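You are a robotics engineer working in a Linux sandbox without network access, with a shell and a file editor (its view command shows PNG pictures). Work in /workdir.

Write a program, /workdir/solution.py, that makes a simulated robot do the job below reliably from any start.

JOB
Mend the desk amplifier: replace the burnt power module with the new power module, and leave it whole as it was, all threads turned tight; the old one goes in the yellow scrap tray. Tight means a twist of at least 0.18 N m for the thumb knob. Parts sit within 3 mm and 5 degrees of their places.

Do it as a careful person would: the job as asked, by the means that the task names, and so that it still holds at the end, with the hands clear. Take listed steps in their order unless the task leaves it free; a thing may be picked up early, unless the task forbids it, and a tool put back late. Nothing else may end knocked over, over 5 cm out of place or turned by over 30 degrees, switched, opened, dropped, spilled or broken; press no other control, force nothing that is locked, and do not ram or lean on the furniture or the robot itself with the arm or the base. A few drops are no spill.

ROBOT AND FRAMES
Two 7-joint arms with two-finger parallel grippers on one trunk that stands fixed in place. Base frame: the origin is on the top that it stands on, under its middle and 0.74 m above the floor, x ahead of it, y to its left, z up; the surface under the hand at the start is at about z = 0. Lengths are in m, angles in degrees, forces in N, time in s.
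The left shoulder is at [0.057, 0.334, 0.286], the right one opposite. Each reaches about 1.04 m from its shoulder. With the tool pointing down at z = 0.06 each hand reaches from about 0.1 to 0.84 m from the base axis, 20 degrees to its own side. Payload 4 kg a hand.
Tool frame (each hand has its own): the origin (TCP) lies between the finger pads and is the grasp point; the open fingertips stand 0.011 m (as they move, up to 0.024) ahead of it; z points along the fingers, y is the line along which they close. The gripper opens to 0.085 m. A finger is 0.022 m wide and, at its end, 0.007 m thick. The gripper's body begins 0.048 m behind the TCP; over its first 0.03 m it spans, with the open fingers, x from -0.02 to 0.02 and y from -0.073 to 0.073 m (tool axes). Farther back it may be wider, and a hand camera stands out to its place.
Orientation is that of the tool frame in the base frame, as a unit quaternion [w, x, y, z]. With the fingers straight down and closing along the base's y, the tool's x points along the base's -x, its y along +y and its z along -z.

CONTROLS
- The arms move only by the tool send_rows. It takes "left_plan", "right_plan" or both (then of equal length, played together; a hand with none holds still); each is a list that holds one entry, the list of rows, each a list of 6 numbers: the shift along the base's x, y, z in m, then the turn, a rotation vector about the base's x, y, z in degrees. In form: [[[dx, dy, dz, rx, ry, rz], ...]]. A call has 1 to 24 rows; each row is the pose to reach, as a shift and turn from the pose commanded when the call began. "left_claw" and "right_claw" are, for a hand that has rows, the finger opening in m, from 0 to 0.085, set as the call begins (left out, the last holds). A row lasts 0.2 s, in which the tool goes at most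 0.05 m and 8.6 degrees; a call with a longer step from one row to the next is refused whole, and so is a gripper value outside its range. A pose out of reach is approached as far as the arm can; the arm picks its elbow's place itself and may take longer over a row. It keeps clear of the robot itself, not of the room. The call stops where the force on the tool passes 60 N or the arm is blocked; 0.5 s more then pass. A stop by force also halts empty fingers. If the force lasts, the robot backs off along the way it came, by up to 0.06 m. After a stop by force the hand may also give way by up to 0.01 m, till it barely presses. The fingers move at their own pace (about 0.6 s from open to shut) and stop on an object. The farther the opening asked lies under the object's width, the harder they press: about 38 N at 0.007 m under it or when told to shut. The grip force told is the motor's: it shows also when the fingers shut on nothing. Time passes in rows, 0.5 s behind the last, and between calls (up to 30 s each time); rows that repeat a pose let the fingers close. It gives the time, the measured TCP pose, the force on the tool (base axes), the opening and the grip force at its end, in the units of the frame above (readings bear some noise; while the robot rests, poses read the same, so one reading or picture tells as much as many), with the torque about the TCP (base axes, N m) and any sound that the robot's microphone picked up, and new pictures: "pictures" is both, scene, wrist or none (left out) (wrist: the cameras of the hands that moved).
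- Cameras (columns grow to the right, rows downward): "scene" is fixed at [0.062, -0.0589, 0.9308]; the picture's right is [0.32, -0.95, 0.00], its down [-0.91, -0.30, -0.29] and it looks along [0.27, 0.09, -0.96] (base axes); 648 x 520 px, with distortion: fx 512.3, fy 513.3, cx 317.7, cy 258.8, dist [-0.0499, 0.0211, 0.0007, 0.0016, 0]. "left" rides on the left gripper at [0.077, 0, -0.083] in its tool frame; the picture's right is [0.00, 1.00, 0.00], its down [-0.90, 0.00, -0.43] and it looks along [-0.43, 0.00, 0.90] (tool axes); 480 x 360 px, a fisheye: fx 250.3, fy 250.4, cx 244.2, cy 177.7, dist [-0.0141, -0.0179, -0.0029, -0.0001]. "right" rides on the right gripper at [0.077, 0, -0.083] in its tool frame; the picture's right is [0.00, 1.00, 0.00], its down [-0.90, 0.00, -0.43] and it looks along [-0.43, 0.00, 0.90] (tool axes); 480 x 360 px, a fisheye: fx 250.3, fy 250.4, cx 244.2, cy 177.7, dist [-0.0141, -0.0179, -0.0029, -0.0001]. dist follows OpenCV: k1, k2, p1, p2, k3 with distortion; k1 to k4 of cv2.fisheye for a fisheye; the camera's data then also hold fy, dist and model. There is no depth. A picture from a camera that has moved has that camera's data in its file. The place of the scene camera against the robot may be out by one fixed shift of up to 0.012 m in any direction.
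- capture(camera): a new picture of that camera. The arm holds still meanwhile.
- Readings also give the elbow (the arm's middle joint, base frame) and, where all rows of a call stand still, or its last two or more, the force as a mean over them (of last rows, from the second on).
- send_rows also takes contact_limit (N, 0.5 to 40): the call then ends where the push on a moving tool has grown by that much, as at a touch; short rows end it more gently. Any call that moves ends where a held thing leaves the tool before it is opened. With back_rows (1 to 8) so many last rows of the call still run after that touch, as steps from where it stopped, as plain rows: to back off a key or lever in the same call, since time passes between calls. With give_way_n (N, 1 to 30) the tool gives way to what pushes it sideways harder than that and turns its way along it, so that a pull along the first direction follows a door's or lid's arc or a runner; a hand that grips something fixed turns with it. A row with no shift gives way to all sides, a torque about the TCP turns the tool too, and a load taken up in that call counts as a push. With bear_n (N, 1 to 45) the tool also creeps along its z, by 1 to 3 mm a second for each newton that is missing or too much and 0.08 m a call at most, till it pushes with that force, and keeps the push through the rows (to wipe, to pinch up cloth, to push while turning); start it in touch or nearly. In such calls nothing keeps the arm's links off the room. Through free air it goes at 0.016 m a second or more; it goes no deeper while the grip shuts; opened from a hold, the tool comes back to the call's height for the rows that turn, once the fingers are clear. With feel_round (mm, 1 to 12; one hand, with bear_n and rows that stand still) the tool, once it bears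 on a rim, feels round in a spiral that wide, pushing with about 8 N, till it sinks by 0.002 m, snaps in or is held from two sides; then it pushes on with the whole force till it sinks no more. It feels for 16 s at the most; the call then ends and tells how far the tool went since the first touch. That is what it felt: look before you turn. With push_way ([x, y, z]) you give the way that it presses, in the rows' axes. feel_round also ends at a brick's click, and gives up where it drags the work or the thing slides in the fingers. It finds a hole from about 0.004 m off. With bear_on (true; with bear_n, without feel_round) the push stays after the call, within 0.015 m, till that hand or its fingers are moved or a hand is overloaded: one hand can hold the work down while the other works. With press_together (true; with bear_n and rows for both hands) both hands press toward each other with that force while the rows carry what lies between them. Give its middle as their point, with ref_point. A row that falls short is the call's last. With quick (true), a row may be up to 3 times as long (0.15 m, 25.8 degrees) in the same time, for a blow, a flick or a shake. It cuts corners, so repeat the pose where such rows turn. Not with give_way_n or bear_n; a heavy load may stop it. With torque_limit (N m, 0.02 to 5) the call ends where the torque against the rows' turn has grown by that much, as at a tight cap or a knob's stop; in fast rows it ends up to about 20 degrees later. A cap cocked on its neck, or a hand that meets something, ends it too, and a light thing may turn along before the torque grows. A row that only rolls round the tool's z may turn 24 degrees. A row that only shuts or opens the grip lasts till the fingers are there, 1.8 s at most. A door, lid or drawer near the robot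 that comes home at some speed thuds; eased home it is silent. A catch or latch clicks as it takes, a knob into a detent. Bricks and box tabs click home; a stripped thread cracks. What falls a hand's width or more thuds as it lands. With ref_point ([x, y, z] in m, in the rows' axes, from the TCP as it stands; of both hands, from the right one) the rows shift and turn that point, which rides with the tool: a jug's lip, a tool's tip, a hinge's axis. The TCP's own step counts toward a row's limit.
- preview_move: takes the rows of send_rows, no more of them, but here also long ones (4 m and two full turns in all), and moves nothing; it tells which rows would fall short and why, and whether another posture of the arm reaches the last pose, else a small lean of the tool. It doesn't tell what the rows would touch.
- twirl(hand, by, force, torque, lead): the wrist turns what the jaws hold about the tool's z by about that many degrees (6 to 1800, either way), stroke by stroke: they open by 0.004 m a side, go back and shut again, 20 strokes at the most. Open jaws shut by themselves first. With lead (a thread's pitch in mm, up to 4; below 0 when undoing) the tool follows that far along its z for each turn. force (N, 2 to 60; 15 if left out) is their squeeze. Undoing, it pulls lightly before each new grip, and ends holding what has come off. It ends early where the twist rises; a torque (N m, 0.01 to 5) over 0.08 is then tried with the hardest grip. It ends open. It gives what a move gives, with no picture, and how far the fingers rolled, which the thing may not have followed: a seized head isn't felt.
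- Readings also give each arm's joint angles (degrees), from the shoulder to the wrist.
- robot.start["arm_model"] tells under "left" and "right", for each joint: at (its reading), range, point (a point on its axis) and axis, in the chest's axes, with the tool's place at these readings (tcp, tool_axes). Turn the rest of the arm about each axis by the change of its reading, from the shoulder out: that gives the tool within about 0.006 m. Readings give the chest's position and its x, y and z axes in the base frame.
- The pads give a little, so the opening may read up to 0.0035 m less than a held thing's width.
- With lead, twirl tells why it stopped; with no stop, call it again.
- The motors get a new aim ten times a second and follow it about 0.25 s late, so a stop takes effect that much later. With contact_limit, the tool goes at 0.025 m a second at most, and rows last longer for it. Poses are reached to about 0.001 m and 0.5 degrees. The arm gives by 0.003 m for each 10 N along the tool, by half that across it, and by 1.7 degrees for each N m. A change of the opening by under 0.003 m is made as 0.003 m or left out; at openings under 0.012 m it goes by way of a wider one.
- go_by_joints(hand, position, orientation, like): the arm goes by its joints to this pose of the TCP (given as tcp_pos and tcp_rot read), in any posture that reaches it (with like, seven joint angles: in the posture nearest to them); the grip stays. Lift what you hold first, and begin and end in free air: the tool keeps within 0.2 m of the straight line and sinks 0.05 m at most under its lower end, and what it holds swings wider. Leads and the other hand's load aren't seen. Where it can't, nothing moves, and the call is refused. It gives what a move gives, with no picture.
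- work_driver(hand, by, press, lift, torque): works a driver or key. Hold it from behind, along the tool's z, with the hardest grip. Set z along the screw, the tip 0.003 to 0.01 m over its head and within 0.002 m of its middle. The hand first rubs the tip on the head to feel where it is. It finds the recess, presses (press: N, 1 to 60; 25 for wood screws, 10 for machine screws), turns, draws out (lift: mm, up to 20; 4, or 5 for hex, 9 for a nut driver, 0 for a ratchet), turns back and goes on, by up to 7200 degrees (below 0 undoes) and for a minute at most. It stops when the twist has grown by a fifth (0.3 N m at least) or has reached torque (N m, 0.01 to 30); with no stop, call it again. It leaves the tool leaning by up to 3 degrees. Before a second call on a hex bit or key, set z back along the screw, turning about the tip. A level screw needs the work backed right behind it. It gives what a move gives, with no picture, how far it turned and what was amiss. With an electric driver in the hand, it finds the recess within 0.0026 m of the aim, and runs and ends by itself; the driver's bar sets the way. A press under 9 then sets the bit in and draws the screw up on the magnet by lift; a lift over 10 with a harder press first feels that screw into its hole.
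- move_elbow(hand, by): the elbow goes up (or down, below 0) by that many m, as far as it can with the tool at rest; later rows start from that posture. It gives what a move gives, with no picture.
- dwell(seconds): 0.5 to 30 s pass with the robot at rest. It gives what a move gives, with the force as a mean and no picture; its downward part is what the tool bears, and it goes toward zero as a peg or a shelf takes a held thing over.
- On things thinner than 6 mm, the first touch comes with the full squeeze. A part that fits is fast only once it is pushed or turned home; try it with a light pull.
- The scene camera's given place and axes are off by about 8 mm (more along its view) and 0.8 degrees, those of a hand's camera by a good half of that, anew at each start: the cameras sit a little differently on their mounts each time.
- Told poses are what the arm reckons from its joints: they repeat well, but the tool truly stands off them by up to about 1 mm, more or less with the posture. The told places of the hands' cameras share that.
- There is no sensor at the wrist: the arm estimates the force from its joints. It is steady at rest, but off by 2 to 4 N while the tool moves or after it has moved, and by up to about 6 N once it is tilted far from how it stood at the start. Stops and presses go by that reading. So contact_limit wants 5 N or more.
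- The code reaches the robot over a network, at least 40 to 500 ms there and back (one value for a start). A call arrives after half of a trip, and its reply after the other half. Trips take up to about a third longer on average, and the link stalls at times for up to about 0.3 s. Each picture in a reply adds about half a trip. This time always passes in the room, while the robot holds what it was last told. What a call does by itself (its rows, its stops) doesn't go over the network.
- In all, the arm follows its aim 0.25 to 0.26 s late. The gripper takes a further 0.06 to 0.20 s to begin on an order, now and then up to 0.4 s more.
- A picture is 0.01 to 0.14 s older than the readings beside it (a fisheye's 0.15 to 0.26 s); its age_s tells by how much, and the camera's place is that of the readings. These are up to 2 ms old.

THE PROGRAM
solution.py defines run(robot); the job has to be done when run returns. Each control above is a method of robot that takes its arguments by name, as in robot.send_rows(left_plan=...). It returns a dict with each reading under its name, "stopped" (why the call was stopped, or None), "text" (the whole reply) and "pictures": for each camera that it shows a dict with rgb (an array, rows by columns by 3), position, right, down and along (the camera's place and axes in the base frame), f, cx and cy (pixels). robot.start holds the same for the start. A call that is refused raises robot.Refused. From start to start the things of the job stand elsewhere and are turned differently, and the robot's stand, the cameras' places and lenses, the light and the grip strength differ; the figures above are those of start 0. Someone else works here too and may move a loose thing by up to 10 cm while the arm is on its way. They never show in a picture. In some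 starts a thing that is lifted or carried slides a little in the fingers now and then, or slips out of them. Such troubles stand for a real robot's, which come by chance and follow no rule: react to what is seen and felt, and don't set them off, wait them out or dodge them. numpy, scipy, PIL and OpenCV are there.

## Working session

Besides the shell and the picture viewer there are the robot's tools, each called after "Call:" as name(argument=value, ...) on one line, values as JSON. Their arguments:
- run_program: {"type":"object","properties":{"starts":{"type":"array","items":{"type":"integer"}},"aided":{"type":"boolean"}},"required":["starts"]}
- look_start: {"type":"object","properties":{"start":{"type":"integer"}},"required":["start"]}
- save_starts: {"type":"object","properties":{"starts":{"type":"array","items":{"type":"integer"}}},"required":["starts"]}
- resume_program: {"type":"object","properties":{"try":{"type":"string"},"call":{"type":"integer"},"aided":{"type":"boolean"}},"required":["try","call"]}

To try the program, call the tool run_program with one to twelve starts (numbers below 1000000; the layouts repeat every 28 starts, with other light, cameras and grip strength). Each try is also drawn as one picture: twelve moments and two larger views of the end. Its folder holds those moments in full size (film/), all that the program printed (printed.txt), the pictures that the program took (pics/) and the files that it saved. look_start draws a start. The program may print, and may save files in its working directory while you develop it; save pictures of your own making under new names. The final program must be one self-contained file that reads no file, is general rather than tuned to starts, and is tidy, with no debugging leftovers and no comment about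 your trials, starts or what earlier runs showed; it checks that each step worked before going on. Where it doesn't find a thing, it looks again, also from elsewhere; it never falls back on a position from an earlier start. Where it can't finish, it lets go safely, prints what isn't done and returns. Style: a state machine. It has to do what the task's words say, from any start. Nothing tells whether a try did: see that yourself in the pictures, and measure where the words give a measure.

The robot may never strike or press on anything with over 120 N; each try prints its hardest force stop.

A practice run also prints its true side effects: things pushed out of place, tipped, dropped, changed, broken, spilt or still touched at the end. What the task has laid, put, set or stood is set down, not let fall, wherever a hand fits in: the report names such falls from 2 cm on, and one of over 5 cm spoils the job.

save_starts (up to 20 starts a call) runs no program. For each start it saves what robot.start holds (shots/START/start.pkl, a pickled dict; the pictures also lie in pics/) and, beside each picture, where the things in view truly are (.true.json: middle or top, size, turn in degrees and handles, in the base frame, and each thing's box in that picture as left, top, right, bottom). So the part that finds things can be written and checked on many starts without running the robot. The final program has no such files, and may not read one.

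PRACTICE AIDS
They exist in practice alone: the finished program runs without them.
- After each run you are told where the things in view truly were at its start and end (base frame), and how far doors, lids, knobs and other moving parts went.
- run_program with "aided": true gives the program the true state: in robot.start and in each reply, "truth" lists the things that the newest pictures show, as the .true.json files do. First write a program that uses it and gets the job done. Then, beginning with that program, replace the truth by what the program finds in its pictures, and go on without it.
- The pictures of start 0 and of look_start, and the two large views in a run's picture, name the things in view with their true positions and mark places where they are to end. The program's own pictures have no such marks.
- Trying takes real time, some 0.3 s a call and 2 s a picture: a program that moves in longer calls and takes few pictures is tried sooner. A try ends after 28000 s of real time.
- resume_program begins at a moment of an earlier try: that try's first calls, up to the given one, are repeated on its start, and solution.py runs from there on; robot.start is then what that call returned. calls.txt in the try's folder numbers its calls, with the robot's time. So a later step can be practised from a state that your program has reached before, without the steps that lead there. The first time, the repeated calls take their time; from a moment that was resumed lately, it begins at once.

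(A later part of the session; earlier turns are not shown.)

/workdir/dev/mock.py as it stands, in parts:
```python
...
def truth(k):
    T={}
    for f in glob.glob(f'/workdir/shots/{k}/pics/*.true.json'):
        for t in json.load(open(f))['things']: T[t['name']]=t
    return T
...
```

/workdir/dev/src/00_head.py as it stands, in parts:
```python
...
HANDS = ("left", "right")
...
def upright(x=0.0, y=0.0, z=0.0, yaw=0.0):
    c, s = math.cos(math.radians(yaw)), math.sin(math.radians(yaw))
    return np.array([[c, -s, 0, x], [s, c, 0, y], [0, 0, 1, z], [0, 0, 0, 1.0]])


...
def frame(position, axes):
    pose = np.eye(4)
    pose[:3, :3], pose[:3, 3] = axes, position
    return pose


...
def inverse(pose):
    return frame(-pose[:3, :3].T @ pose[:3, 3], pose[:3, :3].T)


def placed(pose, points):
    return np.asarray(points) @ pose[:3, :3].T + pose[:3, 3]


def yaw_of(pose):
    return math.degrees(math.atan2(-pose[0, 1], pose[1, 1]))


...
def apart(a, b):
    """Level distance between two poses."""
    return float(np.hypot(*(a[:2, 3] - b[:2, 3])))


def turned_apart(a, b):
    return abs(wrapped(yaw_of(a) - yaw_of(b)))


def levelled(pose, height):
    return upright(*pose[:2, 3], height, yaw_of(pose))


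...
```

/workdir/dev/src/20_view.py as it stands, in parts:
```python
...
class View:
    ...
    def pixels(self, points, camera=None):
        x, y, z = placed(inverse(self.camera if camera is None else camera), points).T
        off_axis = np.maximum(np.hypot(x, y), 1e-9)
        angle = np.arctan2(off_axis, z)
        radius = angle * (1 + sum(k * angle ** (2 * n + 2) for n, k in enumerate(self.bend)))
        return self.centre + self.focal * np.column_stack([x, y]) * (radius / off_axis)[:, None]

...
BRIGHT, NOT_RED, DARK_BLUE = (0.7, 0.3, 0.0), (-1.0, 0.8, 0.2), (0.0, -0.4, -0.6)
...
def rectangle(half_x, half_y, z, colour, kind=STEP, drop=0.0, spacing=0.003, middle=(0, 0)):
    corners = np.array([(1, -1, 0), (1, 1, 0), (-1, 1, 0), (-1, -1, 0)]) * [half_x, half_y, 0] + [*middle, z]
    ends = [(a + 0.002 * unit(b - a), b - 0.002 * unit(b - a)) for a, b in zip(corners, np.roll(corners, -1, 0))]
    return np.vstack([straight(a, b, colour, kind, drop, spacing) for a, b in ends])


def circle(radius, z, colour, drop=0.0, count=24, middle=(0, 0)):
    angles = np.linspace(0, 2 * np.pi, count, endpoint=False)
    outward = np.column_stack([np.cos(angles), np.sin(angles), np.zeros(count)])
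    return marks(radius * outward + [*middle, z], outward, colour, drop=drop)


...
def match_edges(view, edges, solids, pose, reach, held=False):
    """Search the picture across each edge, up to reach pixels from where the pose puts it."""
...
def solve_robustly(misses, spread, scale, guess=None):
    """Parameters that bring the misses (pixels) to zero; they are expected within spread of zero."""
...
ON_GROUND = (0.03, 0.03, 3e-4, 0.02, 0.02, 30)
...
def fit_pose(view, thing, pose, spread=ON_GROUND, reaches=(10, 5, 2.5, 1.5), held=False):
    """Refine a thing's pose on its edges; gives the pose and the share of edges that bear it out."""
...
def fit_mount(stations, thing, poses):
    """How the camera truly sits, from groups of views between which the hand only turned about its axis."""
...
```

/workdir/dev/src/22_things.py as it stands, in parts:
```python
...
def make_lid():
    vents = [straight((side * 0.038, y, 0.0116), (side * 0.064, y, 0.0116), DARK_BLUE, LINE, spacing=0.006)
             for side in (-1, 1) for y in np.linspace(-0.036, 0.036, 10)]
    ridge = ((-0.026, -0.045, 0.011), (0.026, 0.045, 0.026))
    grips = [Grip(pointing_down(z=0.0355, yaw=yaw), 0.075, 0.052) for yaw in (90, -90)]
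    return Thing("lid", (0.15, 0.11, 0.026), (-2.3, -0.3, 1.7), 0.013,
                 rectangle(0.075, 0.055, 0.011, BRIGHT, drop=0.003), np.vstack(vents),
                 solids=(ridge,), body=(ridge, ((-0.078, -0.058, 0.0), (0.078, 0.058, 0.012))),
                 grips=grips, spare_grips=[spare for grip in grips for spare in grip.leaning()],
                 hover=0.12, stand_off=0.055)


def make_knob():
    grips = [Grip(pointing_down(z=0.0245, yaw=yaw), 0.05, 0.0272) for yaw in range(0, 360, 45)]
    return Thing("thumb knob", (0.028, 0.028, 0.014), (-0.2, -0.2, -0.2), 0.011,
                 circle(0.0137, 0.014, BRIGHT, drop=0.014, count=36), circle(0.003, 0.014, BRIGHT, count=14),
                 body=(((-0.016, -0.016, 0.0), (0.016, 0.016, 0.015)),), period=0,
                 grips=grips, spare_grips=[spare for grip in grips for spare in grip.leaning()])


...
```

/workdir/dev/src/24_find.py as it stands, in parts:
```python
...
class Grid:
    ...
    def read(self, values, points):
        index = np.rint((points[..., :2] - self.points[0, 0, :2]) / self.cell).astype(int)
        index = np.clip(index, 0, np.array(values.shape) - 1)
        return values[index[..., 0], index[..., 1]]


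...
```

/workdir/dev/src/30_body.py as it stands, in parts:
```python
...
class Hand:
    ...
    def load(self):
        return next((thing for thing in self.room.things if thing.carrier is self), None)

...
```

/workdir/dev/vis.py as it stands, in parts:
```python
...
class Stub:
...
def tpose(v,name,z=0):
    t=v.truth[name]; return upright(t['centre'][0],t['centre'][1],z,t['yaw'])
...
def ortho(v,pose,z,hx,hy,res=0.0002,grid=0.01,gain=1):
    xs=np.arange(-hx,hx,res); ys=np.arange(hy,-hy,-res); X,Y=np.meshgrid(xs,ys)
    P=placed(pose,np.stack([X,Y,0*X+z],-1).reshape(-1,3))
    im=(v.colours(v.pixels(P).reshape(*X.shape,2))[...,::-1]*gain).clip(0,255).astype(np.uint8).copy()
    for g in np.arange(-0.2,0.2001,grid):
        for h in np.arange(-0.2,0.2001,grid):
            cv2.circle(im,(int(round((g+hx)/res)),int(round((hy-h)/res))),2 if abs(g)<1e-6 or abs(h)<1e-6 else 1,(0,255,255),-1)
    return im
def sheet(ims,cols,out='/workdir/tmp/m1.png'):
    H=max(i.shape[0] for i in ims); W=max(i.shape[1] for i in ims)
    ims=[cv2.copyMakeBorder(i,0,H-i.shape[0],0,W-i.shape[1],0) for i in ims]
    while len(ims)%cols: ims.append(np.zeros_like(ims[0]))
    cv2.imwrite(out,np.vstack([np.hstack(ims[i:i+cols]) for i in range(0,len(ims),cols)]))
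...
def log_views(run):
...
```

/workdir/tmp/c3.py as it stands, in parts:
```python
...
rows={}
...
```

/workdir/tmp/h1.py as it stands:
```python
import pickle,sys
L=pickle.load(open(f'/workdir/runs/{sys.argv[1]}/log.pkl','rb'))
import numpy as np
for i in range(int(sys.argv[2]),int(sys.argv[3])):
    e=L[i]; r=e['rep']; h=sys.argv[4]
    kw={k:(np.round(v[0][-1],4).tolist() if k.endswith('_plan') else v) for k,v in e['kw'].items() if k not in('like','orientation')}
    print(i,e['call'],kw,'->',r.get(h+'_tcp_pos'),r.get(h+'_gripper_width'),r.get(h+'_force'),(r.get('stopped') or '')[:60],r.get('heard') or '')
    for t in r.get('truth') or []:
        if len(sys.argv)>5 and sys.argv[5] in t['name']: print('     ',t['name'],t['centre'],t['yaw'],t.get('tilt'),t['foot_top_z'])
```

View /workdir/tmp/m1.png

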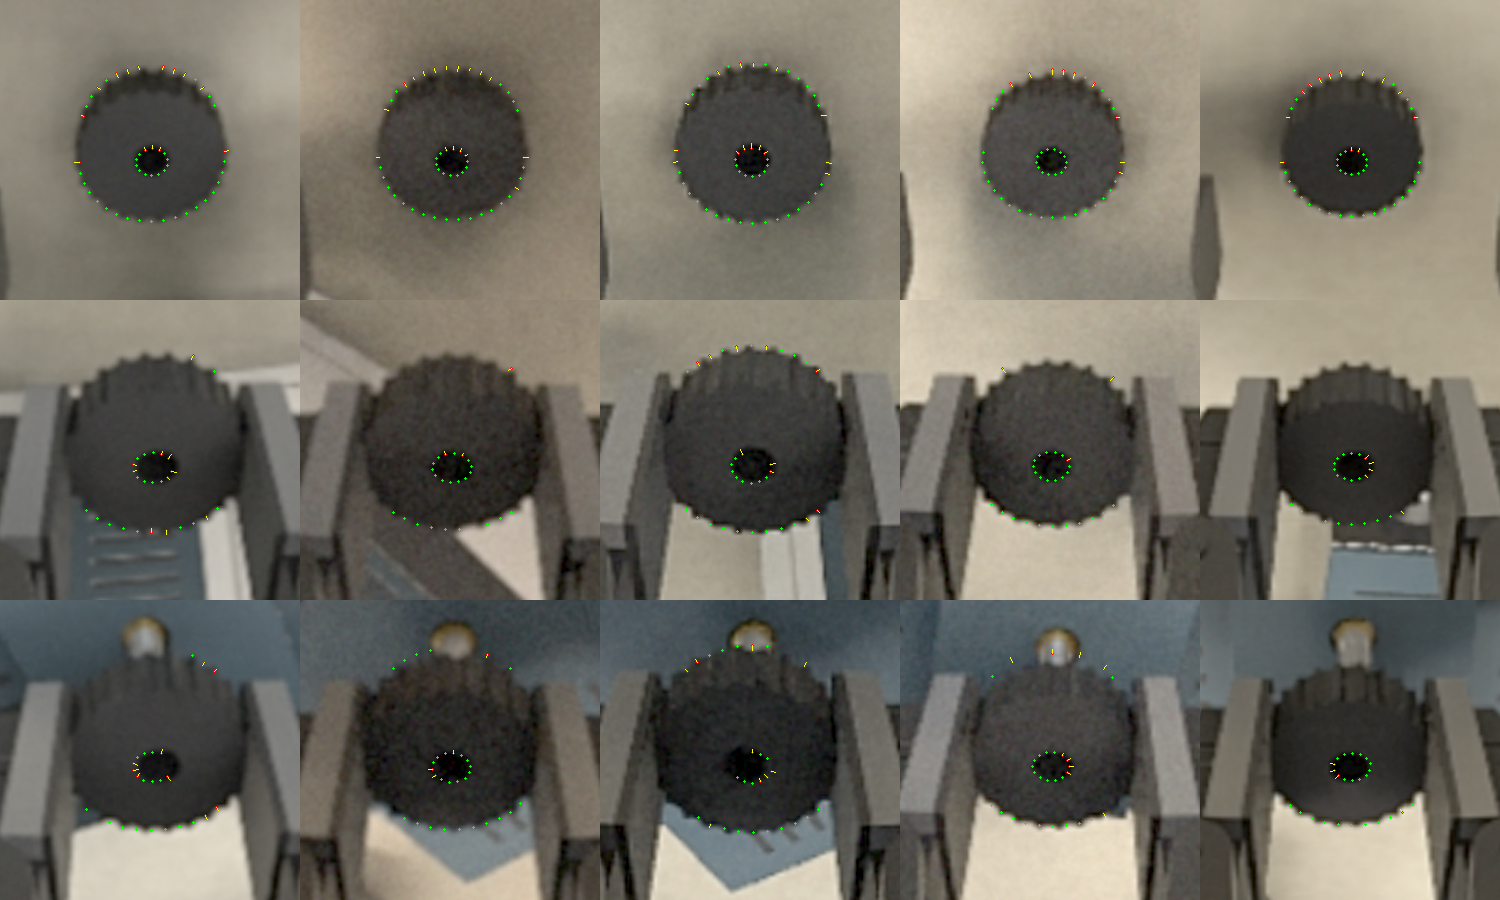

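```bash
cd /workdir && cat > tmp/k1.py <<'EOF'
exec(open('/workdir/dev/vis.py').read())
hole=make_knob(); hole.outline=circle(0.003,0.014,BRIGHT,count=24); hole.details=np.zeros((0,11))
def tool(r,h):
    w,x,y,z=r[h+'_tcp_rot']; return frame(r[h+'_tcp_pos'],Rotation.from_quat([x,y,z,w]).as_matrix())
np.set_printoptions(precision=1)
for run in sorted(glob.glob('/workdir/runs/019*')+glob.glob('/workdir/runs/020*')):
    run=os.path.basename(run); VV=log_views(run); L=pickle.load(open(f'/workdir/runs/{run}/log.pkl','rb'))
    K=[v for v in VV if v.tag=='KNOB_ON']
    if not K: continue
    a=[v for v in K if v.tool[2,3]<0.06][-1]; hi=[v for v in K if v.call<a.call][-1]
    b=[v for v in K if v.hand.load is not None]; h=a.hand.name
    close=next(i for i in range(a.call,b[0].call) if h+'_claw' in L[i]['kw']); T=tool(L[close]['rep'],h)
    out=[]
    for v in (hi,a):
        p0=fit_pose(v,v.things['thumb knob'],v.things['thumb knob'].pose)[0]
        p=fit_pose(v,hole,p0,(0.003,0.003,1e-5,1e-3,1e-3,1e-3),(2.5,1.5))[0]
        out+= [placed(inverse(T),p0[:3,3])[:2]*1e3, placed(inverse(T),p[:3,3])[:2]*1e3]
    for v in (b[0],b[-1]):
        g=v.tool@inverse(T)@upright(*T[:2,3],0)
        best=max((fit_pose(v,hole,v.tool@upright(dx,dy)@inverse(v.tool)@g,(0.003,0.003,1e-5,1e-3,1e-3,1e-3),(2.5,1.5),held=True) for dx in(-0.002,0,0.002) for dy in(-0.001,0.001)),key=lambda f:f[1])
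        out.append(placed(inverse(v.tool),best[0][:3,3])[:2]*1e3)
    tw=next(i for i in range(b[-1].call,len(L)) if L[i]['call']=='twirl'); F=tool(L[tw-1]['rep'],h)
    lid=b[-1].things['lid']; p=fit_pose(b[-1],lid,lid.pose)[0]
    print(run,h[0],'gz %.1f'%(T[2,3]*1e3),'hi',out[0],out[1],'lo',out[2],out[3],'| held',out[4],out[5],'| stud in tool at drop',placed(inverse(F),placed(p,[0,0,0.035]))[:2]*1e3,'tries',sum('contact_limit' in e['kw'] for e in L[b[-1].call:tw]),'F',L[tw-1]['rep'][h+'_force'])
EOF
python3 tmp/k1.py | sed 's/  */ /g'
```

```text
019_start25 l gz 24.6 hi [0.6 0.8] [0.8 0.8] lo [0.3 0.7] [0.5 0.7] | held [-0.4 -0.1] [-1.4 1.1] | stud in tool at drop [-0.3 0.8] tries 1 F [-1.1, -2.2, 1.8]
019_start26 l gz 23.9 hi [-0.4 -0.1] [-0.1 -0.1] lo [-0.4 -0.2] [-0.3 -0.2] | held [-0.9 0.7] [-1.4 0.1] | stud in tool at drop [-0.5 0.4] tries 1 F [0.0, -0.5, 2.3]
020_start1 r gz 24.4 hi [ 0.8 -0.1] [ 1.1 -0.1] lo [ 0.1 -0.3] [ 0.5 -0.3] | held [-0.1 0.2] [-0. -0.] | stud in tool at drop [1.6 0.8] tries 5 F [0.9, 0.9, 0.5]
020_start10 r gz 24.6 hi [0.3 0.1] [0.6 0.1] lo [-0.4 0.2] [0. 0.2] | held [-0.5 0.2] [-1.3 0.7] | stud in tool at drop [0.5 1.3] tries 5 F [-0.6, -1.7, 0.0]
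020_start12 l gz 24.0 hi [0.5 0.4] [0.7 0.4] lo [0.4 0.5] [0.6 0.5] | held [-0.1 1. ] [-0. -1.3] | stud in tool at drop [ 1.2 -1.2] tries 1 F [-0.9, -0.1, 1.0]
020_start14 l gz 24.6 hi [ 0.1 -0.2] [ 0.3 -0.3] lo [0.2 0.1] [0.6 0.1] | held [-0. -0.] [-2.3 0.4] | stud in tool at drop [-1.3 1. ] tries 2 F [-1.3, 0.8, 3.4]
020_start16 l gz 24.0 hi [-0.2 -0.3] [ 0.1 -0.3] lo [-0.2 -0. ] [ 0. -0.] | held [-0.6 0.1] [-0. -1.3] | stud in tool at drop [ 1. -1.4] tries 1 F [-0.3, -1.3, -0.1]
020_start3 l gz 25.2 hi [0.6 1.8] [0.9 1.8] lo [-0. 1.2] [0.4 1.3] | held [-0.5 0.7] [-2.6 -0.6] | stud in tool at drop [-1.1 -0.5] tries 1 F [0.0, 1.2, 3.5]
020_start5 l gz 24.1 hi [-0.1 -0.1] [ 0.3 -0.1] lo [0.2 0.3] [0.6 0.3] | held [0.6 0.1] [-0.7 0.4] | stud in tool at drop [0.5 0.3] tries 1 F [-6.7, -1.5, 1.5]
020_start6 r gz 24.6 hi [ 0.7 -1.2] [ 0.8 -1.2] lo [ 0. -0.7] [ 0.5 -0.7] | held [0.2 0.9] [0.5 1.1] | stud in tool at drop [2.5 1.5] tries 14 F [-1.0, 0.4, 0.4]
020_start8 l gz 24.0 hi [1.5 1.3] [1.8 1.3] lo [0.1 0.2] [0.7 0.3] | held [1.2 0.2] [ 1.8 -0.5] | stud in tool at drop [ 3.5 -0.8] tries 13 F [-0.2, -0.7, 0.2]
020_start9 l gz 24.9 hi [ 0.6 -0.2] [ 0.9 -0.2] lo [-0.4 -0.1] [ 0.3 -0. ] | held [0.4 0.5] [ 0.1 -1.2] | stud in tool at drop [ 1.9 -0.9] tries 13 F [-0.3, -3.1, 0.7]
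```

```bash
cd /workdir && cat > tmp/k2.py <<'EOF'
exec(open('/workdir/dev/vis.py').read())
def d6(m): return np.r_[m[:3,3]*1e3,Rotation.from_matrix(m[:3,:3]).as_rotvec(degrees=True)]
np.set_printoptions(precision=2)
for run in ('020_start12','020_start14','020_start3','020_start9'):
    VV=log_views(run); L=pickle.load(open(f'/workdir/runs/{run}/log.pkl','rb'))
    for h in HANDS:
        V=[v for v in VV if v.hand.name==h]
        M=[inverse(v.tool)@v.told for v in V]; ref=M[0]
        D=np.array([d6(m@inverse(ref)) for m in M]); D-=np.median(D,0)
        print(run,h,len(V),'sd',D.std(0),'max',np.abs(D).max(0), 'nominal',d6(ref))
    print([ (v.call,L[v.call-1]['call'][:4]) for v in VV if v.tag=='KNOB_ON'])
r=L[VV[-1].call]['rep']; print({k:v for k,v in r.items() if k not in('pictures','truth')}); print({k:v for k,v in list(r['pictures'].values())[0].items() if k!='png'})
EOF
python3 tmp/k2.py | sed 's/  */ /g'; python3 tmp/h1.py 020_start12 186 194 left knob | cut -c1-200
```

```text
020_start12 left 32 sd [0.76 0.72 0.25 0.07 0.06 0.05] max [1.47 1.32 0.59 0.16 0.12 0.12] nominal [ 77.13 0.62 -82.46 -20.07 -19.87 88.41]
020_start12 right 15 sd [0.45 0.39 0.17 0.15 0.06 0.05] max [0.88 0.72 0.37 0.44 0.15 0.14] nominal [ 77. -0.12 -83.64 -20.09 -19.92 88.46]
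[(180, 'send'), (182, 'send'), (189, 'send'), (192, 'send')]
020_start14 left 40 sd [0.84 0.63 0.25 0.06 0.05 0.06] max [1.87 1.4 0.75 0.14 0.13 0.13] nominal [ 75.63 -0.24 -78.46 -19.95 -19.93 88.32]
020_start14 right 18 sd [0.41 0.37 0.18 0.06 0.06 0.03] max [0.99 0.64 0.5 0.12 0.15 0.09] nominal [ 76.87 -0.51 -83.56 -20.01 -19.92 88.32]
[(248, 'send'), (250, 'send'), (252, 'send'), (259, 'send'), (262, 'send')]
020_start3 left 30 sd [0.92 0.74 0.23 0.08 0.06 0.05] max [1.47 1.52 0.45 0.24 0.11 0.13] nominal [ 77.94 -0.04 -82.36 -19.87 -19.96 88.42]
020_start3 right 17 sd [0.43 0.45 0.25 0.07 0.07 0.03] max [0.99 1.2 0.51 0.13 0.15 0.08] nominal [ 77.2 -0.43 -83.95 -19.88 -19.89 88.5 ]
[(179, 'send'), (181, 'send'), (189, 'send'), (192, 'send')]
020_start9 left 29 sd [0.64 0.67 0.22 0.07 0.06 0.04] max [1.12 1.78 0.44 0.17 0.18 0.11] nominal [ 77.06 1.28 -82.25 -19.89 -19.97 88.48]
020_start9 right 29 sd [0.59 0.41 0.18 0.06 0.09 0.05] max [1.19 1.02 0.44 0.15 0.22 0.12] nominal [ 76.87 -0.09 -83.76 -19.81 -19.92 88.46]
[(237, 'send'), (239, 'send'), (247, 'send'), (250, 'send')]
{'stopped': None, 'text': 'taken', 'taken': ''}
{'position': array([ 0.33, -0.01, 0.22]), 'right': array([-0.19, -0.98, -0.01]), 'down': array([-0.89, 0.17, 0.42]), 'along': array([-0.41, 0.09, -0.91]), 'f': 250.3, 'cx': 244.2, 'cy': 177.7, 'fy': 250.4, 'dist': array([-0.01, -0.02, -0. , -0. ]), 'model': 'fisheye', 'age_s': 0.194}
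186 send_rows {'left_plan': [0.0, 0.0, 0.0, 0.0, 0.0, 0.0], 'left_claw': 0.015199999999999998} -> [0.2606, 0.0722, 0.024] 0.0272 [1.1, -1.2, 2.9]  
      thumb knob [0.26, 0.072, 0.007] -91.0 2 [0.0, 0.015]
187 send_rows {'left_plan': [0.0, 0.0, 0.02, 0.0, 0.0, 0.0]} -> [0.26, 0.0725, 0.0447] 0.0272 [2.6, 0.0, 0.5]  
      thumb knob [0.259, 0.073, 0.028] -91.0 2 [0.02, 0.036]
188 send_rows {'left_plan': [0.0, 0.0, 0.0743, 0.0, 0.0, 0.0]} -> [0.2604, 0.0723, 0.1186] 0.0272 [0.8, -0.9, -0.9]  
      thumb knob [0.259, 0.072, 0.102] -91.0 2 [0.094, 0.11]
189 capture {'camera': 'left'} -> None None None  
      thumb knob [0.259, 0.072, 0.102] -91.0 2 [0.094, 0.11]
190 go_by_joints {'hand': 'left', 'position': [0.17715685451590402, -0.030073872376147393, 0.12800000000063266]} -> [0.1773, -0.0302, 0.1283] 0.0272 [0.9, -0.8, 0.5]  
      thumb knob [0.179, -0.03, 0.111] 92.0 2 [0.104, 0.119]
191 send_rows {'left_plan': [-0.0007, 0.0007, -0.0098, 0.0339, -0.2267, -0.0001]} -> [0.1761, -0.029, 0.1181] 0.0272 [0.1, -1.7, 0.2]  
      thumb knob [0.178, -0.028, 0.102] 92.0 2 [0.094, 0.109]
192 capture {'camera': 'left'} -> None None None  
      thumb knob [0.178, -0.028, 0.102] 92.0 2 [0.094, 0.11]
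193 send_rows {'left_plan': [0.0011, -0.0018, -0.0076, -0.1472, 0.2097, -0.0001]} -> [0.1778, -0.0311, 0.11] 0.0272 [-0.8, -0.6, 0.2]  
      thumb knob [0.179, -0.031, 0.094] 92.0 2 [0.086, 0.101]
```

```bash
cd /workdir && cat > tmp/k3.py <<'EOF'
exec(open('/workdir/dev/vis.py').read())
np.set_printoptions(precision=2)
for run in ('020_start12','020_start14','020_start3','020_start9','020_start6'):
    VV=log_views(run); L=pickle.load(open(f'/workdir/runs/{run}/log.pkl','rb'))
    for h in HANDS:
        V=[v for v in VV if v.hand.name==h]
        A=np.vstack([np.hstack([v.tool[:3,:3],np.eye(3)[:,:2]]) for v in V]); b=np.concatenate([v.told[:3,3]-v.tool[:3,3] for v in V])
        x=np.linalg.lstsq(A,b,rcond=None)[0]; r=(b-A@x).reshape(-1,3)*1e3
        print(run,h,'c',x[:3]*1e3,'world',x[3:]*1e3,'res sd',r.std(0))
        if run=='020_start12' and h=='left':
            for v in V[::2]: print('    ',v.call,L[v.call-1]['call'][:4],v.tool[:3,3].round(2),'%.0f'%yaw_of(v.tool),(v.told[:3,3]-v.tool[:3,3]-v.tool[:3,:3]@x[:3])*1e3, v.told[:3,3].tolist())
        p=L[0]['rep']['pictures'][h]; r0=L[0]['rep']; w,x_,y,z=r0[h+'_tcp_rot']; T=frame(r0[h+'_tcp_pos'],Rotation.from_quat([x_,y,z,w]).as_matrix()); print('      start',placed(inverse(T),p['position'])*1e3)
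EOF
python3 tmp/k3.py | sed 's/  */ /g'
```

```text
020_start12 left c [ 76.9 0.07 -82.39] world [-0.36 0.84] res sd [0.19 0.23 0.25]
 5 go_b [0.19 0. 0.34] 0 [-0.24 0.55 0.07] [0.1131, 0.0009, 0.4227]
 9 go_b [ 0.19 -0. 0.34] 180 [-0.43 0.94 0.06] [0.2667, 0.0011, 0.4223]
 13 go_b [ 0.17 -0.03 0.14] -180 [-0.69 0.99 0.08] [0.2509, -0.0264, 0.2221]
 17 go_b [ 0.17 -0.03 0.14] 0 [-0.18 0.97 0.22] [0.0966, -0.0266, 0.222]
 57 send [0.26 0.07 0.12] -120 [-0.25 0.89 -0.48] [0.2972, 0.1391, 0.2018]
 63 send [ 0.18 -0.03 0.11] 139 [-0.35 0.65 0.57] [0.2353, -0.0804, 0.1893]
 78 send [ 0.24 -0.2 0.16] 150 [-0.4 0.76 -0.35] [0.3023, -0.2417, 0.2378]
 115 send [ 0.09 -0.19 0.14] -55 [-0.31 0.99 -0.21] [0.0501, -0.1217, 0.2238]
 121 send [ 0.04 -0.16 0.14] -66 [-0.25 0.7 -0.11] [0.0107, -0.0841, 0.2235]
 125 send [ 0.03 -0.15 0.08] -66 [-0.3 1.04 0.49] [-0.0066, -0.0754, 0.1587]
 136 send [ 0.15 -0.06 0.14] -131 [-0.37 0.62 0.06] [0.1995, 0.0008, 0.2222]
 149 send [ 0.15 -0.06 0.13] -131 [0.22 0.07 0.03] [0.1987, -0.0002, 0.2123]
 155 send [ 0.24 -0.2 0.07] -31 [-0.37 0.69 0.03] [0.1702, -0.1641, 0.1481]
 166 send [ 0.22 -0.07 0.16] -41 [-0.29 0.92 -0.44] [0.1607, -0.0134, 0.2376]
 180 send [0.26 0.07 0.12] 15 [-0.3 0.45 0.14] [0.1836, 0.0522, 0.2013]
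 189 send [0.26 0.07 0.12] 15 [-0.31 1.01 -0.11] [0.185, 0.0541, 0.2003]
 start [ 77. 0.95 -82.3 ]
020_start12 right c [ 76.84 -0.1 -83.64] world [-0.51 -0.17] res sd [0.31 0.38 0.18]
 start [ 77.4 -0.2 -83.6]
020_start14 left c [ 75.07 -0.07 -78.54] world [-0.91 -0.54] res sd [0.28 0.22 0.22]
 start [ 75.84 -0.46 -78.75]
020_start14 right c [ 76.94 0.02 -83.52] world [ 0.34 -0.5 ] res sd [0.1 0.22 0.21]
 start [ 76.9 -0.4 -83.5]
020_start3 left c [ 76.91 0.05 -82.12] world [-1.13 0.14] res sd [0.16 0.19 0.23]
 start [ 78.1 0.5 -82.3]
020_start3 right c [ 76.9 -0.06 -83.6 ] world [-0.07 -0.55] res sd [0.21 0.17 0.21]
 start [ 76.73 -0.75 -83.85]
020_start9 left c [ 76.87 -0.01 -82.33] world [-0.09 1.07] res sd [0.2 0.15 0.16]
 start [ 76.87 0.99 -82.21]
020_start9 right c [ 76.9 -0.04 -83.61] world [-0.62 -0.08] res sd [0.29 0.19 0.16]
 start [ 77.3 -0.2 -83.8]
020_start6 left c [ 76.84 0.12 -82.33] world [ 0.76 -0.66] res sd [0.26 0.24 0.25]
 start [ 76.04 -0.64 -82.45]
020_start6 right c [ 76.81 0.01 -83.54] world [0.35 0.44] res sd [0.19 0.21 0.18]
 start [ 76.8 0.25 -83.7 ]
```

```bash
cd /workdir && cat > tmp/k4.py <<'EOF'
exec(open('/workdir/dev/vis.py').read())
lid=make_lid(); knob=make_knob()
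from scipy.optimize import least_squares
res=[];ims=[]
for run in sorted(glob.glob('/workdir/runs/020*')):
    run=os.path.basename(run); VV=log_views(run)
    for h in HANDS:
        if run=='020_start16' and h=='right': continue
        V=[v for v in VV if v.tag=='SURVEY' and v.hand.name==h]; st=Stub(h); st.mount=VV[-1].job['hands'][h][0]
        for v in V: v.hand=st
        lo=[v for v in V if v.tool[2,3]<0.2][-3:]
        P=[fit_pose(v,lid,tpose(v,'amplifier lid',0.042))[0] for v in lo]
        # far half of the knob's top rim, and its hole
        M=[]
        for v,p in zip(lo,P):
            k=p@upright(z=0.026); e=circle(0.003,0.014,BRIGHT,count=24); e[:,6:9]*=-1
            M.append(match_edges(v,circle(0.0137,0.014,BRIGHT,drop=0.014,count=72),(),k,2.5))
        def mis(x):
            out=[]
            for m,p in zip(M,P):
                pts=m.points.copy(); top=pts[:,2]>0.007; pts[:,:2]*=1+x[3]; pts[top,2]+=x[2]; pts[~top,2]+=x[4]
                out.append(np.sum((m.view.pixels(placed(p@upright(x[0],x[1],0.026),pts))-m.spots)*m.normals,1))
            return np.concatenate(out)
        x=solve_robustly(mis,[0.002,0.002,0.004,0.05,0.004],0.7); res.append(x*[1e3,1e3,1e3,13.7,1e3])
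        if len(ims)<6:
            ims.append(ortho(lo[0],P[0],0.026,0.04,0.055,0.0002,gain=1.8)); ims.append(ortho(lo[2],P[2],0.026,0.04,0.055,0.0002,gain=1.8))
print('knob dx dy dztop dr dzfoot',np.median(res,0),np.std(res,0))
sheet(ims[:4],4)
EOF
python3 tmp/k4.py; python3 -c "
import json,glob
for t in json.load(open(glob.glob('/workdir/shots/0/pics/*scene*.true.json')[0])):
    if isinstance(t,dict) and any(k in t['name'] for k in ('ampl','module','knob','scrap')): print({k:v for k,v in t.items() if k!='box'})
" | cut -c1-300
```

```text
knob dx dy dztop dr dzfoot [0.0139 0.1222 1.4792 0.3574 5.653 ] [0.151  0.0851 0.2584 0.1157 0.5576]
```

View /workdir/tmp/m1.png

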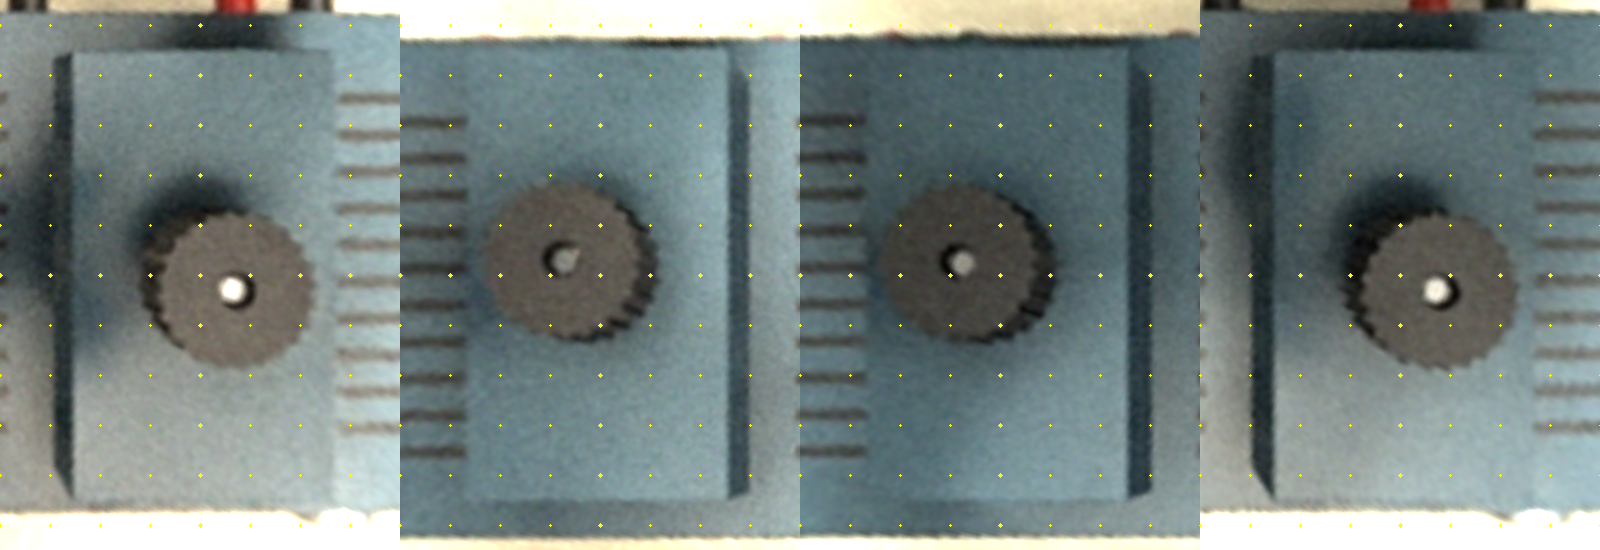

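```bash
cd /workdir && cat > tmp/r1.py <<'EOF'
exec(open('/workdir/dev/vis.py').read())
np.set_printoptions(precision=3)
for run,h in (('020_start14','left'),('020_start16','right')):
    L=pickle.load(open(f'/workdir/runs/{run}/log.pkl','rb')); cur=None; n=0
    for i,e in enumerate(L):
        r=e['rep']
        if 'refused' in r:
            h=e['kw']['hand']; o='left' if h=='right' else 'right'
            print(run,i,h,'from',np.array(cur[h+'_tcp_pos']),cur[h+'_joint angles'],'w',cur[h+'_gripper_width'],'\n      to',np.array(e['kw']['position']),np.array(e['kw']['like']).round(0),'other',np.round(cur[o+'_tcp_pos'],2))
        elif 'left_tcp_pos' in r:
            if L[i-1]['rep'].get('refused'): print('   then ok',i,e['call'],np.round(e['kw'].get('position',0),3),np.round(e['kw'].get('like',0)))
            cur=r
EOF
python3 tmp/r1.py | sed 's/  */ /g' | head -50; sed -n '/found new/,/shifted/p' runs/020_start14/printed.txt | grep -E "pick|While" | cut -c1-200
```

```text
020_start14 144 left from [ 0.241 -0.134 0.247] [62.9, 29.0, -9.1, 79.5, 4.5, 72.0, -84.3] w 0.0484 
 to [ 0.105 -0.223 0.141] [ 92. 37. -0. 88. 16. 48. -67.] other [ 0.38 -0.32 0.76]
 then ok 145 go_by_joints [ 0.183 -0.185 0.191] [ 77. 33. -5. 84. 10. 60. -76.]
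020_start14 146 left from [ 0.183 -0.184 0.191] [77.4, 33.1, -4.5, 83.5, 10.2, 60.4, -75.7] w 0.0484 
 to [ 0.105 -0.223 0.141] [ 92. 37. -0. 88. 16. 48. -67.] other [ 0.38 -0.32 0.76]
 then ok 147 go_by_joints [ 0.147 -0.206 0.165] [ 84. 35. -2. 86. 13. 54. -71.]
020_start14 148 left from [ 0.147 -0.206 0.165] [84.5, 35.0, -2.3, 85.9, 13.1, 54.2, -71.3] w 0.0484 
 to [ 0.105 -0.223 0.141] [ 92. 37. -0. 88. 16. 48. -67.] other [ 0.38 -0.32 0.76]
 then ok 149 go_by_joints [ 0.127 -0.215 0.153] [ 88. 36. -1. 87. 14. 51. -69.]
020_start14 150 left from [ 0.127 -0.215 0.152] [88.3, 36.1, -0.8, 86.9, 14.3, 51.2, -69.1] w 0.0484 
 to [ 0.105 -0.223 0.141] [ 92. 37. -0. 88. 16. 48. -67.] other [ 0.38 -0.32 0.76]
 then ok 151 go_by_joints [ 0.277 -0.14 0.253] [ 71. 25. -11. 91. 33. 59. 33.]
020_start14 152 left from [ 0.277 -0.14 0.253] [71.3, 24.6, -10.7, 91.5, 32.7, 59.5, 32.5] w 0.0484 
 to [ 0.105 -0.223 0.141] [ 92. 37. -0. 88. 16. 48. 113.] other [ 0.38 -0.32 0.76]
 then ok 153 go_by_joints [ 0.193 -0.189 0.195] [81. 31. -5. 90. 24. 54. 73.]
020_start14 154 left from [ 0.192 -0.189 0.195] [81.7, 30.8, -5.3, 89.8, 24.6, 53.9, 72.3] w 0.0484 
 to [ 0.105 -0.223 0.141] [ 92. 37. -0. 88. 16. 48. 113.] other [ 0.38 -0.32 0.76]
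 then ok 155 go_by_joints [ 0.149 -0.208 0.168] [87. 34. -3. 89. 20. 51. 93.]
020_start14 156 left from [ 0.149 -0.208 0.168] [85.3, 34.2, -5.0, 88.5, 21.9, 51.9, 91.3] w 0.0484 
 to [ 0.105 -0.223 0.141] [ 92. 37. -0. 88. 16. 48. 113.] other [ 0.38 -0.32 0.76]
 then ok 157 go_by_joints [ 0.127 -0.216 0.154] [ 89. 36. -1. 88. 18. 50. 103.]
020_start14 158 left from [ 0.127 -0.216 0.154] [87.6, 35.7, -4.0, 88.1, 20.0, 50.5, 101.4] w 0.0484 
 to [ 0.105 -0.223 0.141] [ 92. 37. -0. 88. 16. 48. 113.] other [ 0.38 -0.32 0.76]
020_start14 159 left from [ 0.127 -0.216 0.154] [87.6, 35.7, -4.0, 88.1, 20.0, 50.5, 101.4] w 0.0484 
 to [ 0.105 -0.223 0.141] [ 92. 37. -0. 88. 16. 48. 113.] other [ 0.38 -0.32 0.76]
020_start14 160 left from [ 0.127 -0.216 0.154] [87.6, 35.7, -4.0, 88.1, 20.0, 50.5, 101.4] w 0.0484 
 to [ 0.116 -0.22 0.148] [ 90. 36. -2. 88. 18. 49. 107.] other [ 0.38 -0.32 0.76]
 then ok 161 go_by_joints [ 0.122 -0.218 0.151] [ 89. 36. -3. 88. 19. 50. 104.]
020_start14 162 left from [ 0.121 -0.218 0.151] [87.5, 36.0, -4.9, 88.2, 20.5, 50.1, 103.1] w 0.0484 
 to [ 0.116 -0.22 0.148] [ 90. 36. -2. 88. 18. 49. 107.] other [ 0.38 -0.32 0.76]
 then ok 163 go_by_joints [ 0.119 -0.219 0.149] [ 89. 36. -3. 88. 18. 50. 106.]
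020_start14 164 left from [ 0.119 -0.219 0.15 ] [87.4, 36.5, -5.4, 87.6, 20.6, 50.6, 104.0] w 0.0484 
 to [ 0.116 -0.22 0.148] [ 90. 36. -2. 88. 18. 49. 107.] other [ 0.38 -0.32 0.76]
 then ok 165 go_by_joints [ 0.256 -0.123 0.23 ] [ 65. 24. -13. 93. 20. 57. -5.]
020_start16 343 right from [ 0.368 -0.263 0.226] [31.7, 5.1, 22.0, 117.8, -2.9, 55.4, -55.3] w 0.0499 
 to [ 0.385 -0.318 0.758] [ 2. -25. -0. 70. -0. 70. -56.] other [0.38 0.32 0.76]
 then ok 344 go_by_joints [ 0.47 -0.285 0.474] [ 17. -10. 11. 94. -1. 63. -56.]
[138 467s]   pick new module left (0.1022 -0.2211 0.0000) y55.3 t0.0 err(0.3 1.2 0.0) 0 tilt 0 grip (0.0000 -0.0040 0.0460) y90.0 t14.0 gap 0.009
While trying to plug the new module in: go_by_joints was refused: it found no way there; nothing moved.
[150 483s]   pick new module left (0.1022 -0.2211 0.0000) y55.3 t0.0 err(0.3 1.2 0.0) 0 tilt 0 grip (0.0000 -0.0040 0.0460) y-90.0 t14.0 gap 0.009
While trying to plug the new module in: go_by_joints was refused: it found no way there; nothing moved.
[158 496s]   pick new module left (0.1022 -0.2211 0.0000) y55.3 t0.0 err(0.3 1.2 0.0) 0 tilt 0 grip (0.0000 -0.0040 0.0460) y-90.0 t14.0 gap 0.009
While trying to plug the new module in: go_by_joints was refused: it found no way there; nothing moved.
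[164 499s]   pick new module left (0.1022 -0.2211 0.0000) y55.3 t0.0 err(0.3 1.2 0.0) 0 tilt 0 grip (0.0000 -0.0040 0.0460) y180.0 t14.0 gap 0.024
While trying to plug the new module in: the new module was shifted to where it can be gripped.
```

```bash
cd /workdir && python3 - <<'EOF'
def sub(f,a,b,n=1):
    s=open(f).read(); assert s.count(a)>=1,(f,a); open(f,'w').write(s.replace(a,b) if n==0 else s.replace(a,b,n))
sub('dev/src/22_things.py','(side * 0.038, y, 0.0116), (side * 0.064, y, 0.0116)','(side * 0.038, y, 0.0101), (side * 0.064, y, 0.0101)')
sub('dev/src/22_things.py','rectangle(0.075, 0.055, 0.011, BRIGHT, drop=0.003)','rectangle(0.075, 0.055, 0.0095, BRIGHT, drop=0.003)')
sub('dev/src/22_things.py','ridge = ((-0.026, -0.045, 0.011)','ridge = ((-0.026, -0.045, 0.0095)')
EOF
cat >> dev/vis.py <<'EOF'
TN={'amplifier': 'amplifier case', 'lid': 'amplifier lid', 'thumb knob': 'thumb knob', 'new module': 'new power module', 'burnt module': 'burnt power module', 'scrap tray': 'yellow scrap tray'}
def d6(m): return np.r_[m[:3,3]*1e3,Rotation.from_matrix(m[:3,:3]).as_rotvec(degrees=True)]
def recal_views(run):
    """views of a 019/020 log with the camera tied to the tool and calibrated afresh"""
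    VV=log_views(run); lid=make_lid()
    for h in HANDS:
        V=[v for v in VV if v.hand.name==h]
        A=np.vstack([np.hstack([v.tool[:3,:3],np.eye(3)[:,:2]]) for v in V]); b=np.concatenate([v.told[:3,3]-v.tool[:3,3] for v in V])
        x=np.linalg.lstsq(A,b,rcond=None)[0]
        for v in V: v.told[:2,3]-=x[3:]; v.tool[:3,3]=v.told[:3,3]-v.tool[:3,:3]@x[:3]
        S=[v for v in V if v.tag=='SURVEY']; st=Stub(h)
        for v in S: v.hand=st
        hi=[v for v in S if v.tool[2,3]>0.2][-4:]; lo=[v for v in S if v.tool[2,3]<0.2][-3:]; g=tpose(lo[0],'amplifier lid',0.042)
        m=fit_mount([hi,lo],lid,[g,g])[0]
        for v in V: v.hand.mount=m; v.hand.calibrated=True
    return VV
EOF
cat > tmp/geo.py <<'EOF'
exec(open('/workdir/dev/vis.py').read())
def bundle(sets,groups,solids,reach=2.0):
    """sets: list of (pose, [(view, motion, held)]): one pose per set shared by its views"""
    names=list(groups); rows=[]
    for i,(p,vs) in enumerate(sets):
        for v,Mo,held in vs:
            for g,n in enumerate(names):
                e=groups[n]; m=match_edges(v,e,solids,Mo@p,reach,held)
                if len(m.points):
                    idx=np.linalg.norm(m.points[:,None,:2]-e[None,:,:2],axis=2).argmin(1)
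                    rows.append((i,g,m,e[idx,3:6],Mo,np.abs(m.points[:,2]-e[idx,2])>1e-5))
    G=len(names); spread=[0.002,0.002,0.001,0.001,0.003]*G+[0.002,0.002,3e-4,1]*len(sets)
    def misses(x):
        gp=x[:5*G].reshape(G,5); vp=x[5*G:].reshape(-1,4); out=[]
        P=[s[0]@upright(*d) for s,d in zip(sets,vp)]
        for i,g,m,D,Mo,low in rows:
            pts=m.points+gp[g,0]*D+[gp[g,2]*(g>0),gp[g,3]*(g>0),gp[g,1]]; pts[low,2]-=gp[g,4]
            out.append(np.sum((m.view.pixels(placed(Mo@P[i],pts))-m.spots)*m.normals,1))
        return np.concatenate(out)
    x=solve_robustly(misses,spread,0.9); r=misses(x); gi=np.concatenate([[r_[1]]*len(r_[2].points) for r_ in rows])
    for g,n in enumerate(names):
        print('  %-10s out %+.2f dz %+.2f dx %+.2f dy %+.2f drop %+.2f n=%d mad %.2f px'%(n,*(x[5*g:5*g+5]*1e3),(gi==g).sum(),1.48*np.median(np.abs(r[gi==g]))))
def tool(r,h):
    w,x,y,z=r[h+'_tcp_rot']; return frame(r[h+'_tcp_pos'],Rotation.from_quat([x,y,z,w]).as_matrix())
S={k:[] for k in TN}; I=np.eye(4)
for s in (1,5,6,8,9,10,12,14,11):
    run='020_start%d'%s; VV=recal_views(run)
    for n in TN:
        cur=[]
        def flush():
            if len(cur)>1 and np.ptp([v.tool[2,3] for v in cur])>0.02:
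                t=cur[-1].things[n]; tr=cur[-1].truth[TN[n]]; g=tpose(cur[-1],TN[n],tr['foot_top_z'][0])
                p=fit_pose(cur[-1],t,g,ON_GROUND,(5,2.5,1.5))[0]
                S[n].append((levelled(p,g[2,3]),[(v,I,False) for v in cur]))
        for v in VV:
            if v.tag=='SURVEY': continue
            t=v.things[n]; ok=t.carrier is not v.hand and (t.carrier is None or n=='burnt module' and v.things['lid'].carrier is None and v.tag=='OLD_OUT') and apart(v.tool,t.pose)<0.06 and not(n=='amplifier' and (v.things['lid'].carrier is not None))
            if cur and (not ok or v.hand.name!=cur[0].hand.name or turned_apart(v.tool,cur[0].tool)>5 or v.call-cur[-1].call>4): flush(); cur=[]
            if ok: cur.append(v)
if __name__=='__main__':
  for n,sets in S.items():
    t=sets[0][1][0][0].things[n]; print(n,len(sets))
    groups={'outline':t.outline}
    if 'module' in n: groups.update(fins=t.details[:-20],caps=t.details[-20:])
    elif len(t.details): groups['details']=t.details
    bundle(sets,groups,t.solids,2.5)
pickle.dump(S,open('/workdir/tmp/sets.pkl','wb'))
EOF
python3 tmp/geo.py
```

```text
amplifier 23
  outline    out -0.39 dz -0.24 dx +0.00 dy +0.00 drop +0.00 n=5144 mad 0.24 px
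  details    out -0.56 dz -0.48 dx -0.03 dy +0.07 drop +0.00 n=913 mad 0.29 px
lid 10
  outline    out -0.21 dz +0.70 dx +0.00 dy +0.00 drop -0.09 n=2748 mad 0.25 px
  details    out +0.02 dz +0.65 dx -0.00 dy +0.03 drop +0.00 n=1439 mad 0.24 px
thumb knob 8
  outline    out +0.23 dz +0.13 dx +0.00 dy +0.00 drop -4.77 n=646 mad 0.32 px
  details    out +0.07 dz +0.33 dx +0.02 dy +0.02 drop +0.00 n=252 mad 0.32 px
new module 12
  outline    out +0.09 dz -0.99 dx +0.00 dy +0.00 drop -0.92 n=1299 mad 0.37 px
  fins       out +0.03 dz -0.16 dx +0.01 dy +0.01 drop +0.00 n=1137 mad 0.21 px
  caps       out -0.39 dz -0.25 dx +0.01 dy -0.03 drop +0.00 n=512 mad 0.33 px
burnt module 16
  outline    out +0.33 dz -0.20 dx +0.00 dy +0.00 drop -1.06 n=1570 mad 0.32 px
  fins       out +0.06 dz +0.20 dx +0.01 dy -0.00 drop +0.00 n=1265 mad 0.40 px
  caps       out -0.12 dz +0.46 dx +0.11 dy -0.26 drop +0.00 n=542 mad 0.60 px
scrap tray 9
  outline    out -0.36 dz +0.24 dx +0.00 dy +0.00 drop -1.54 n=2262 mad 0.28 px
```

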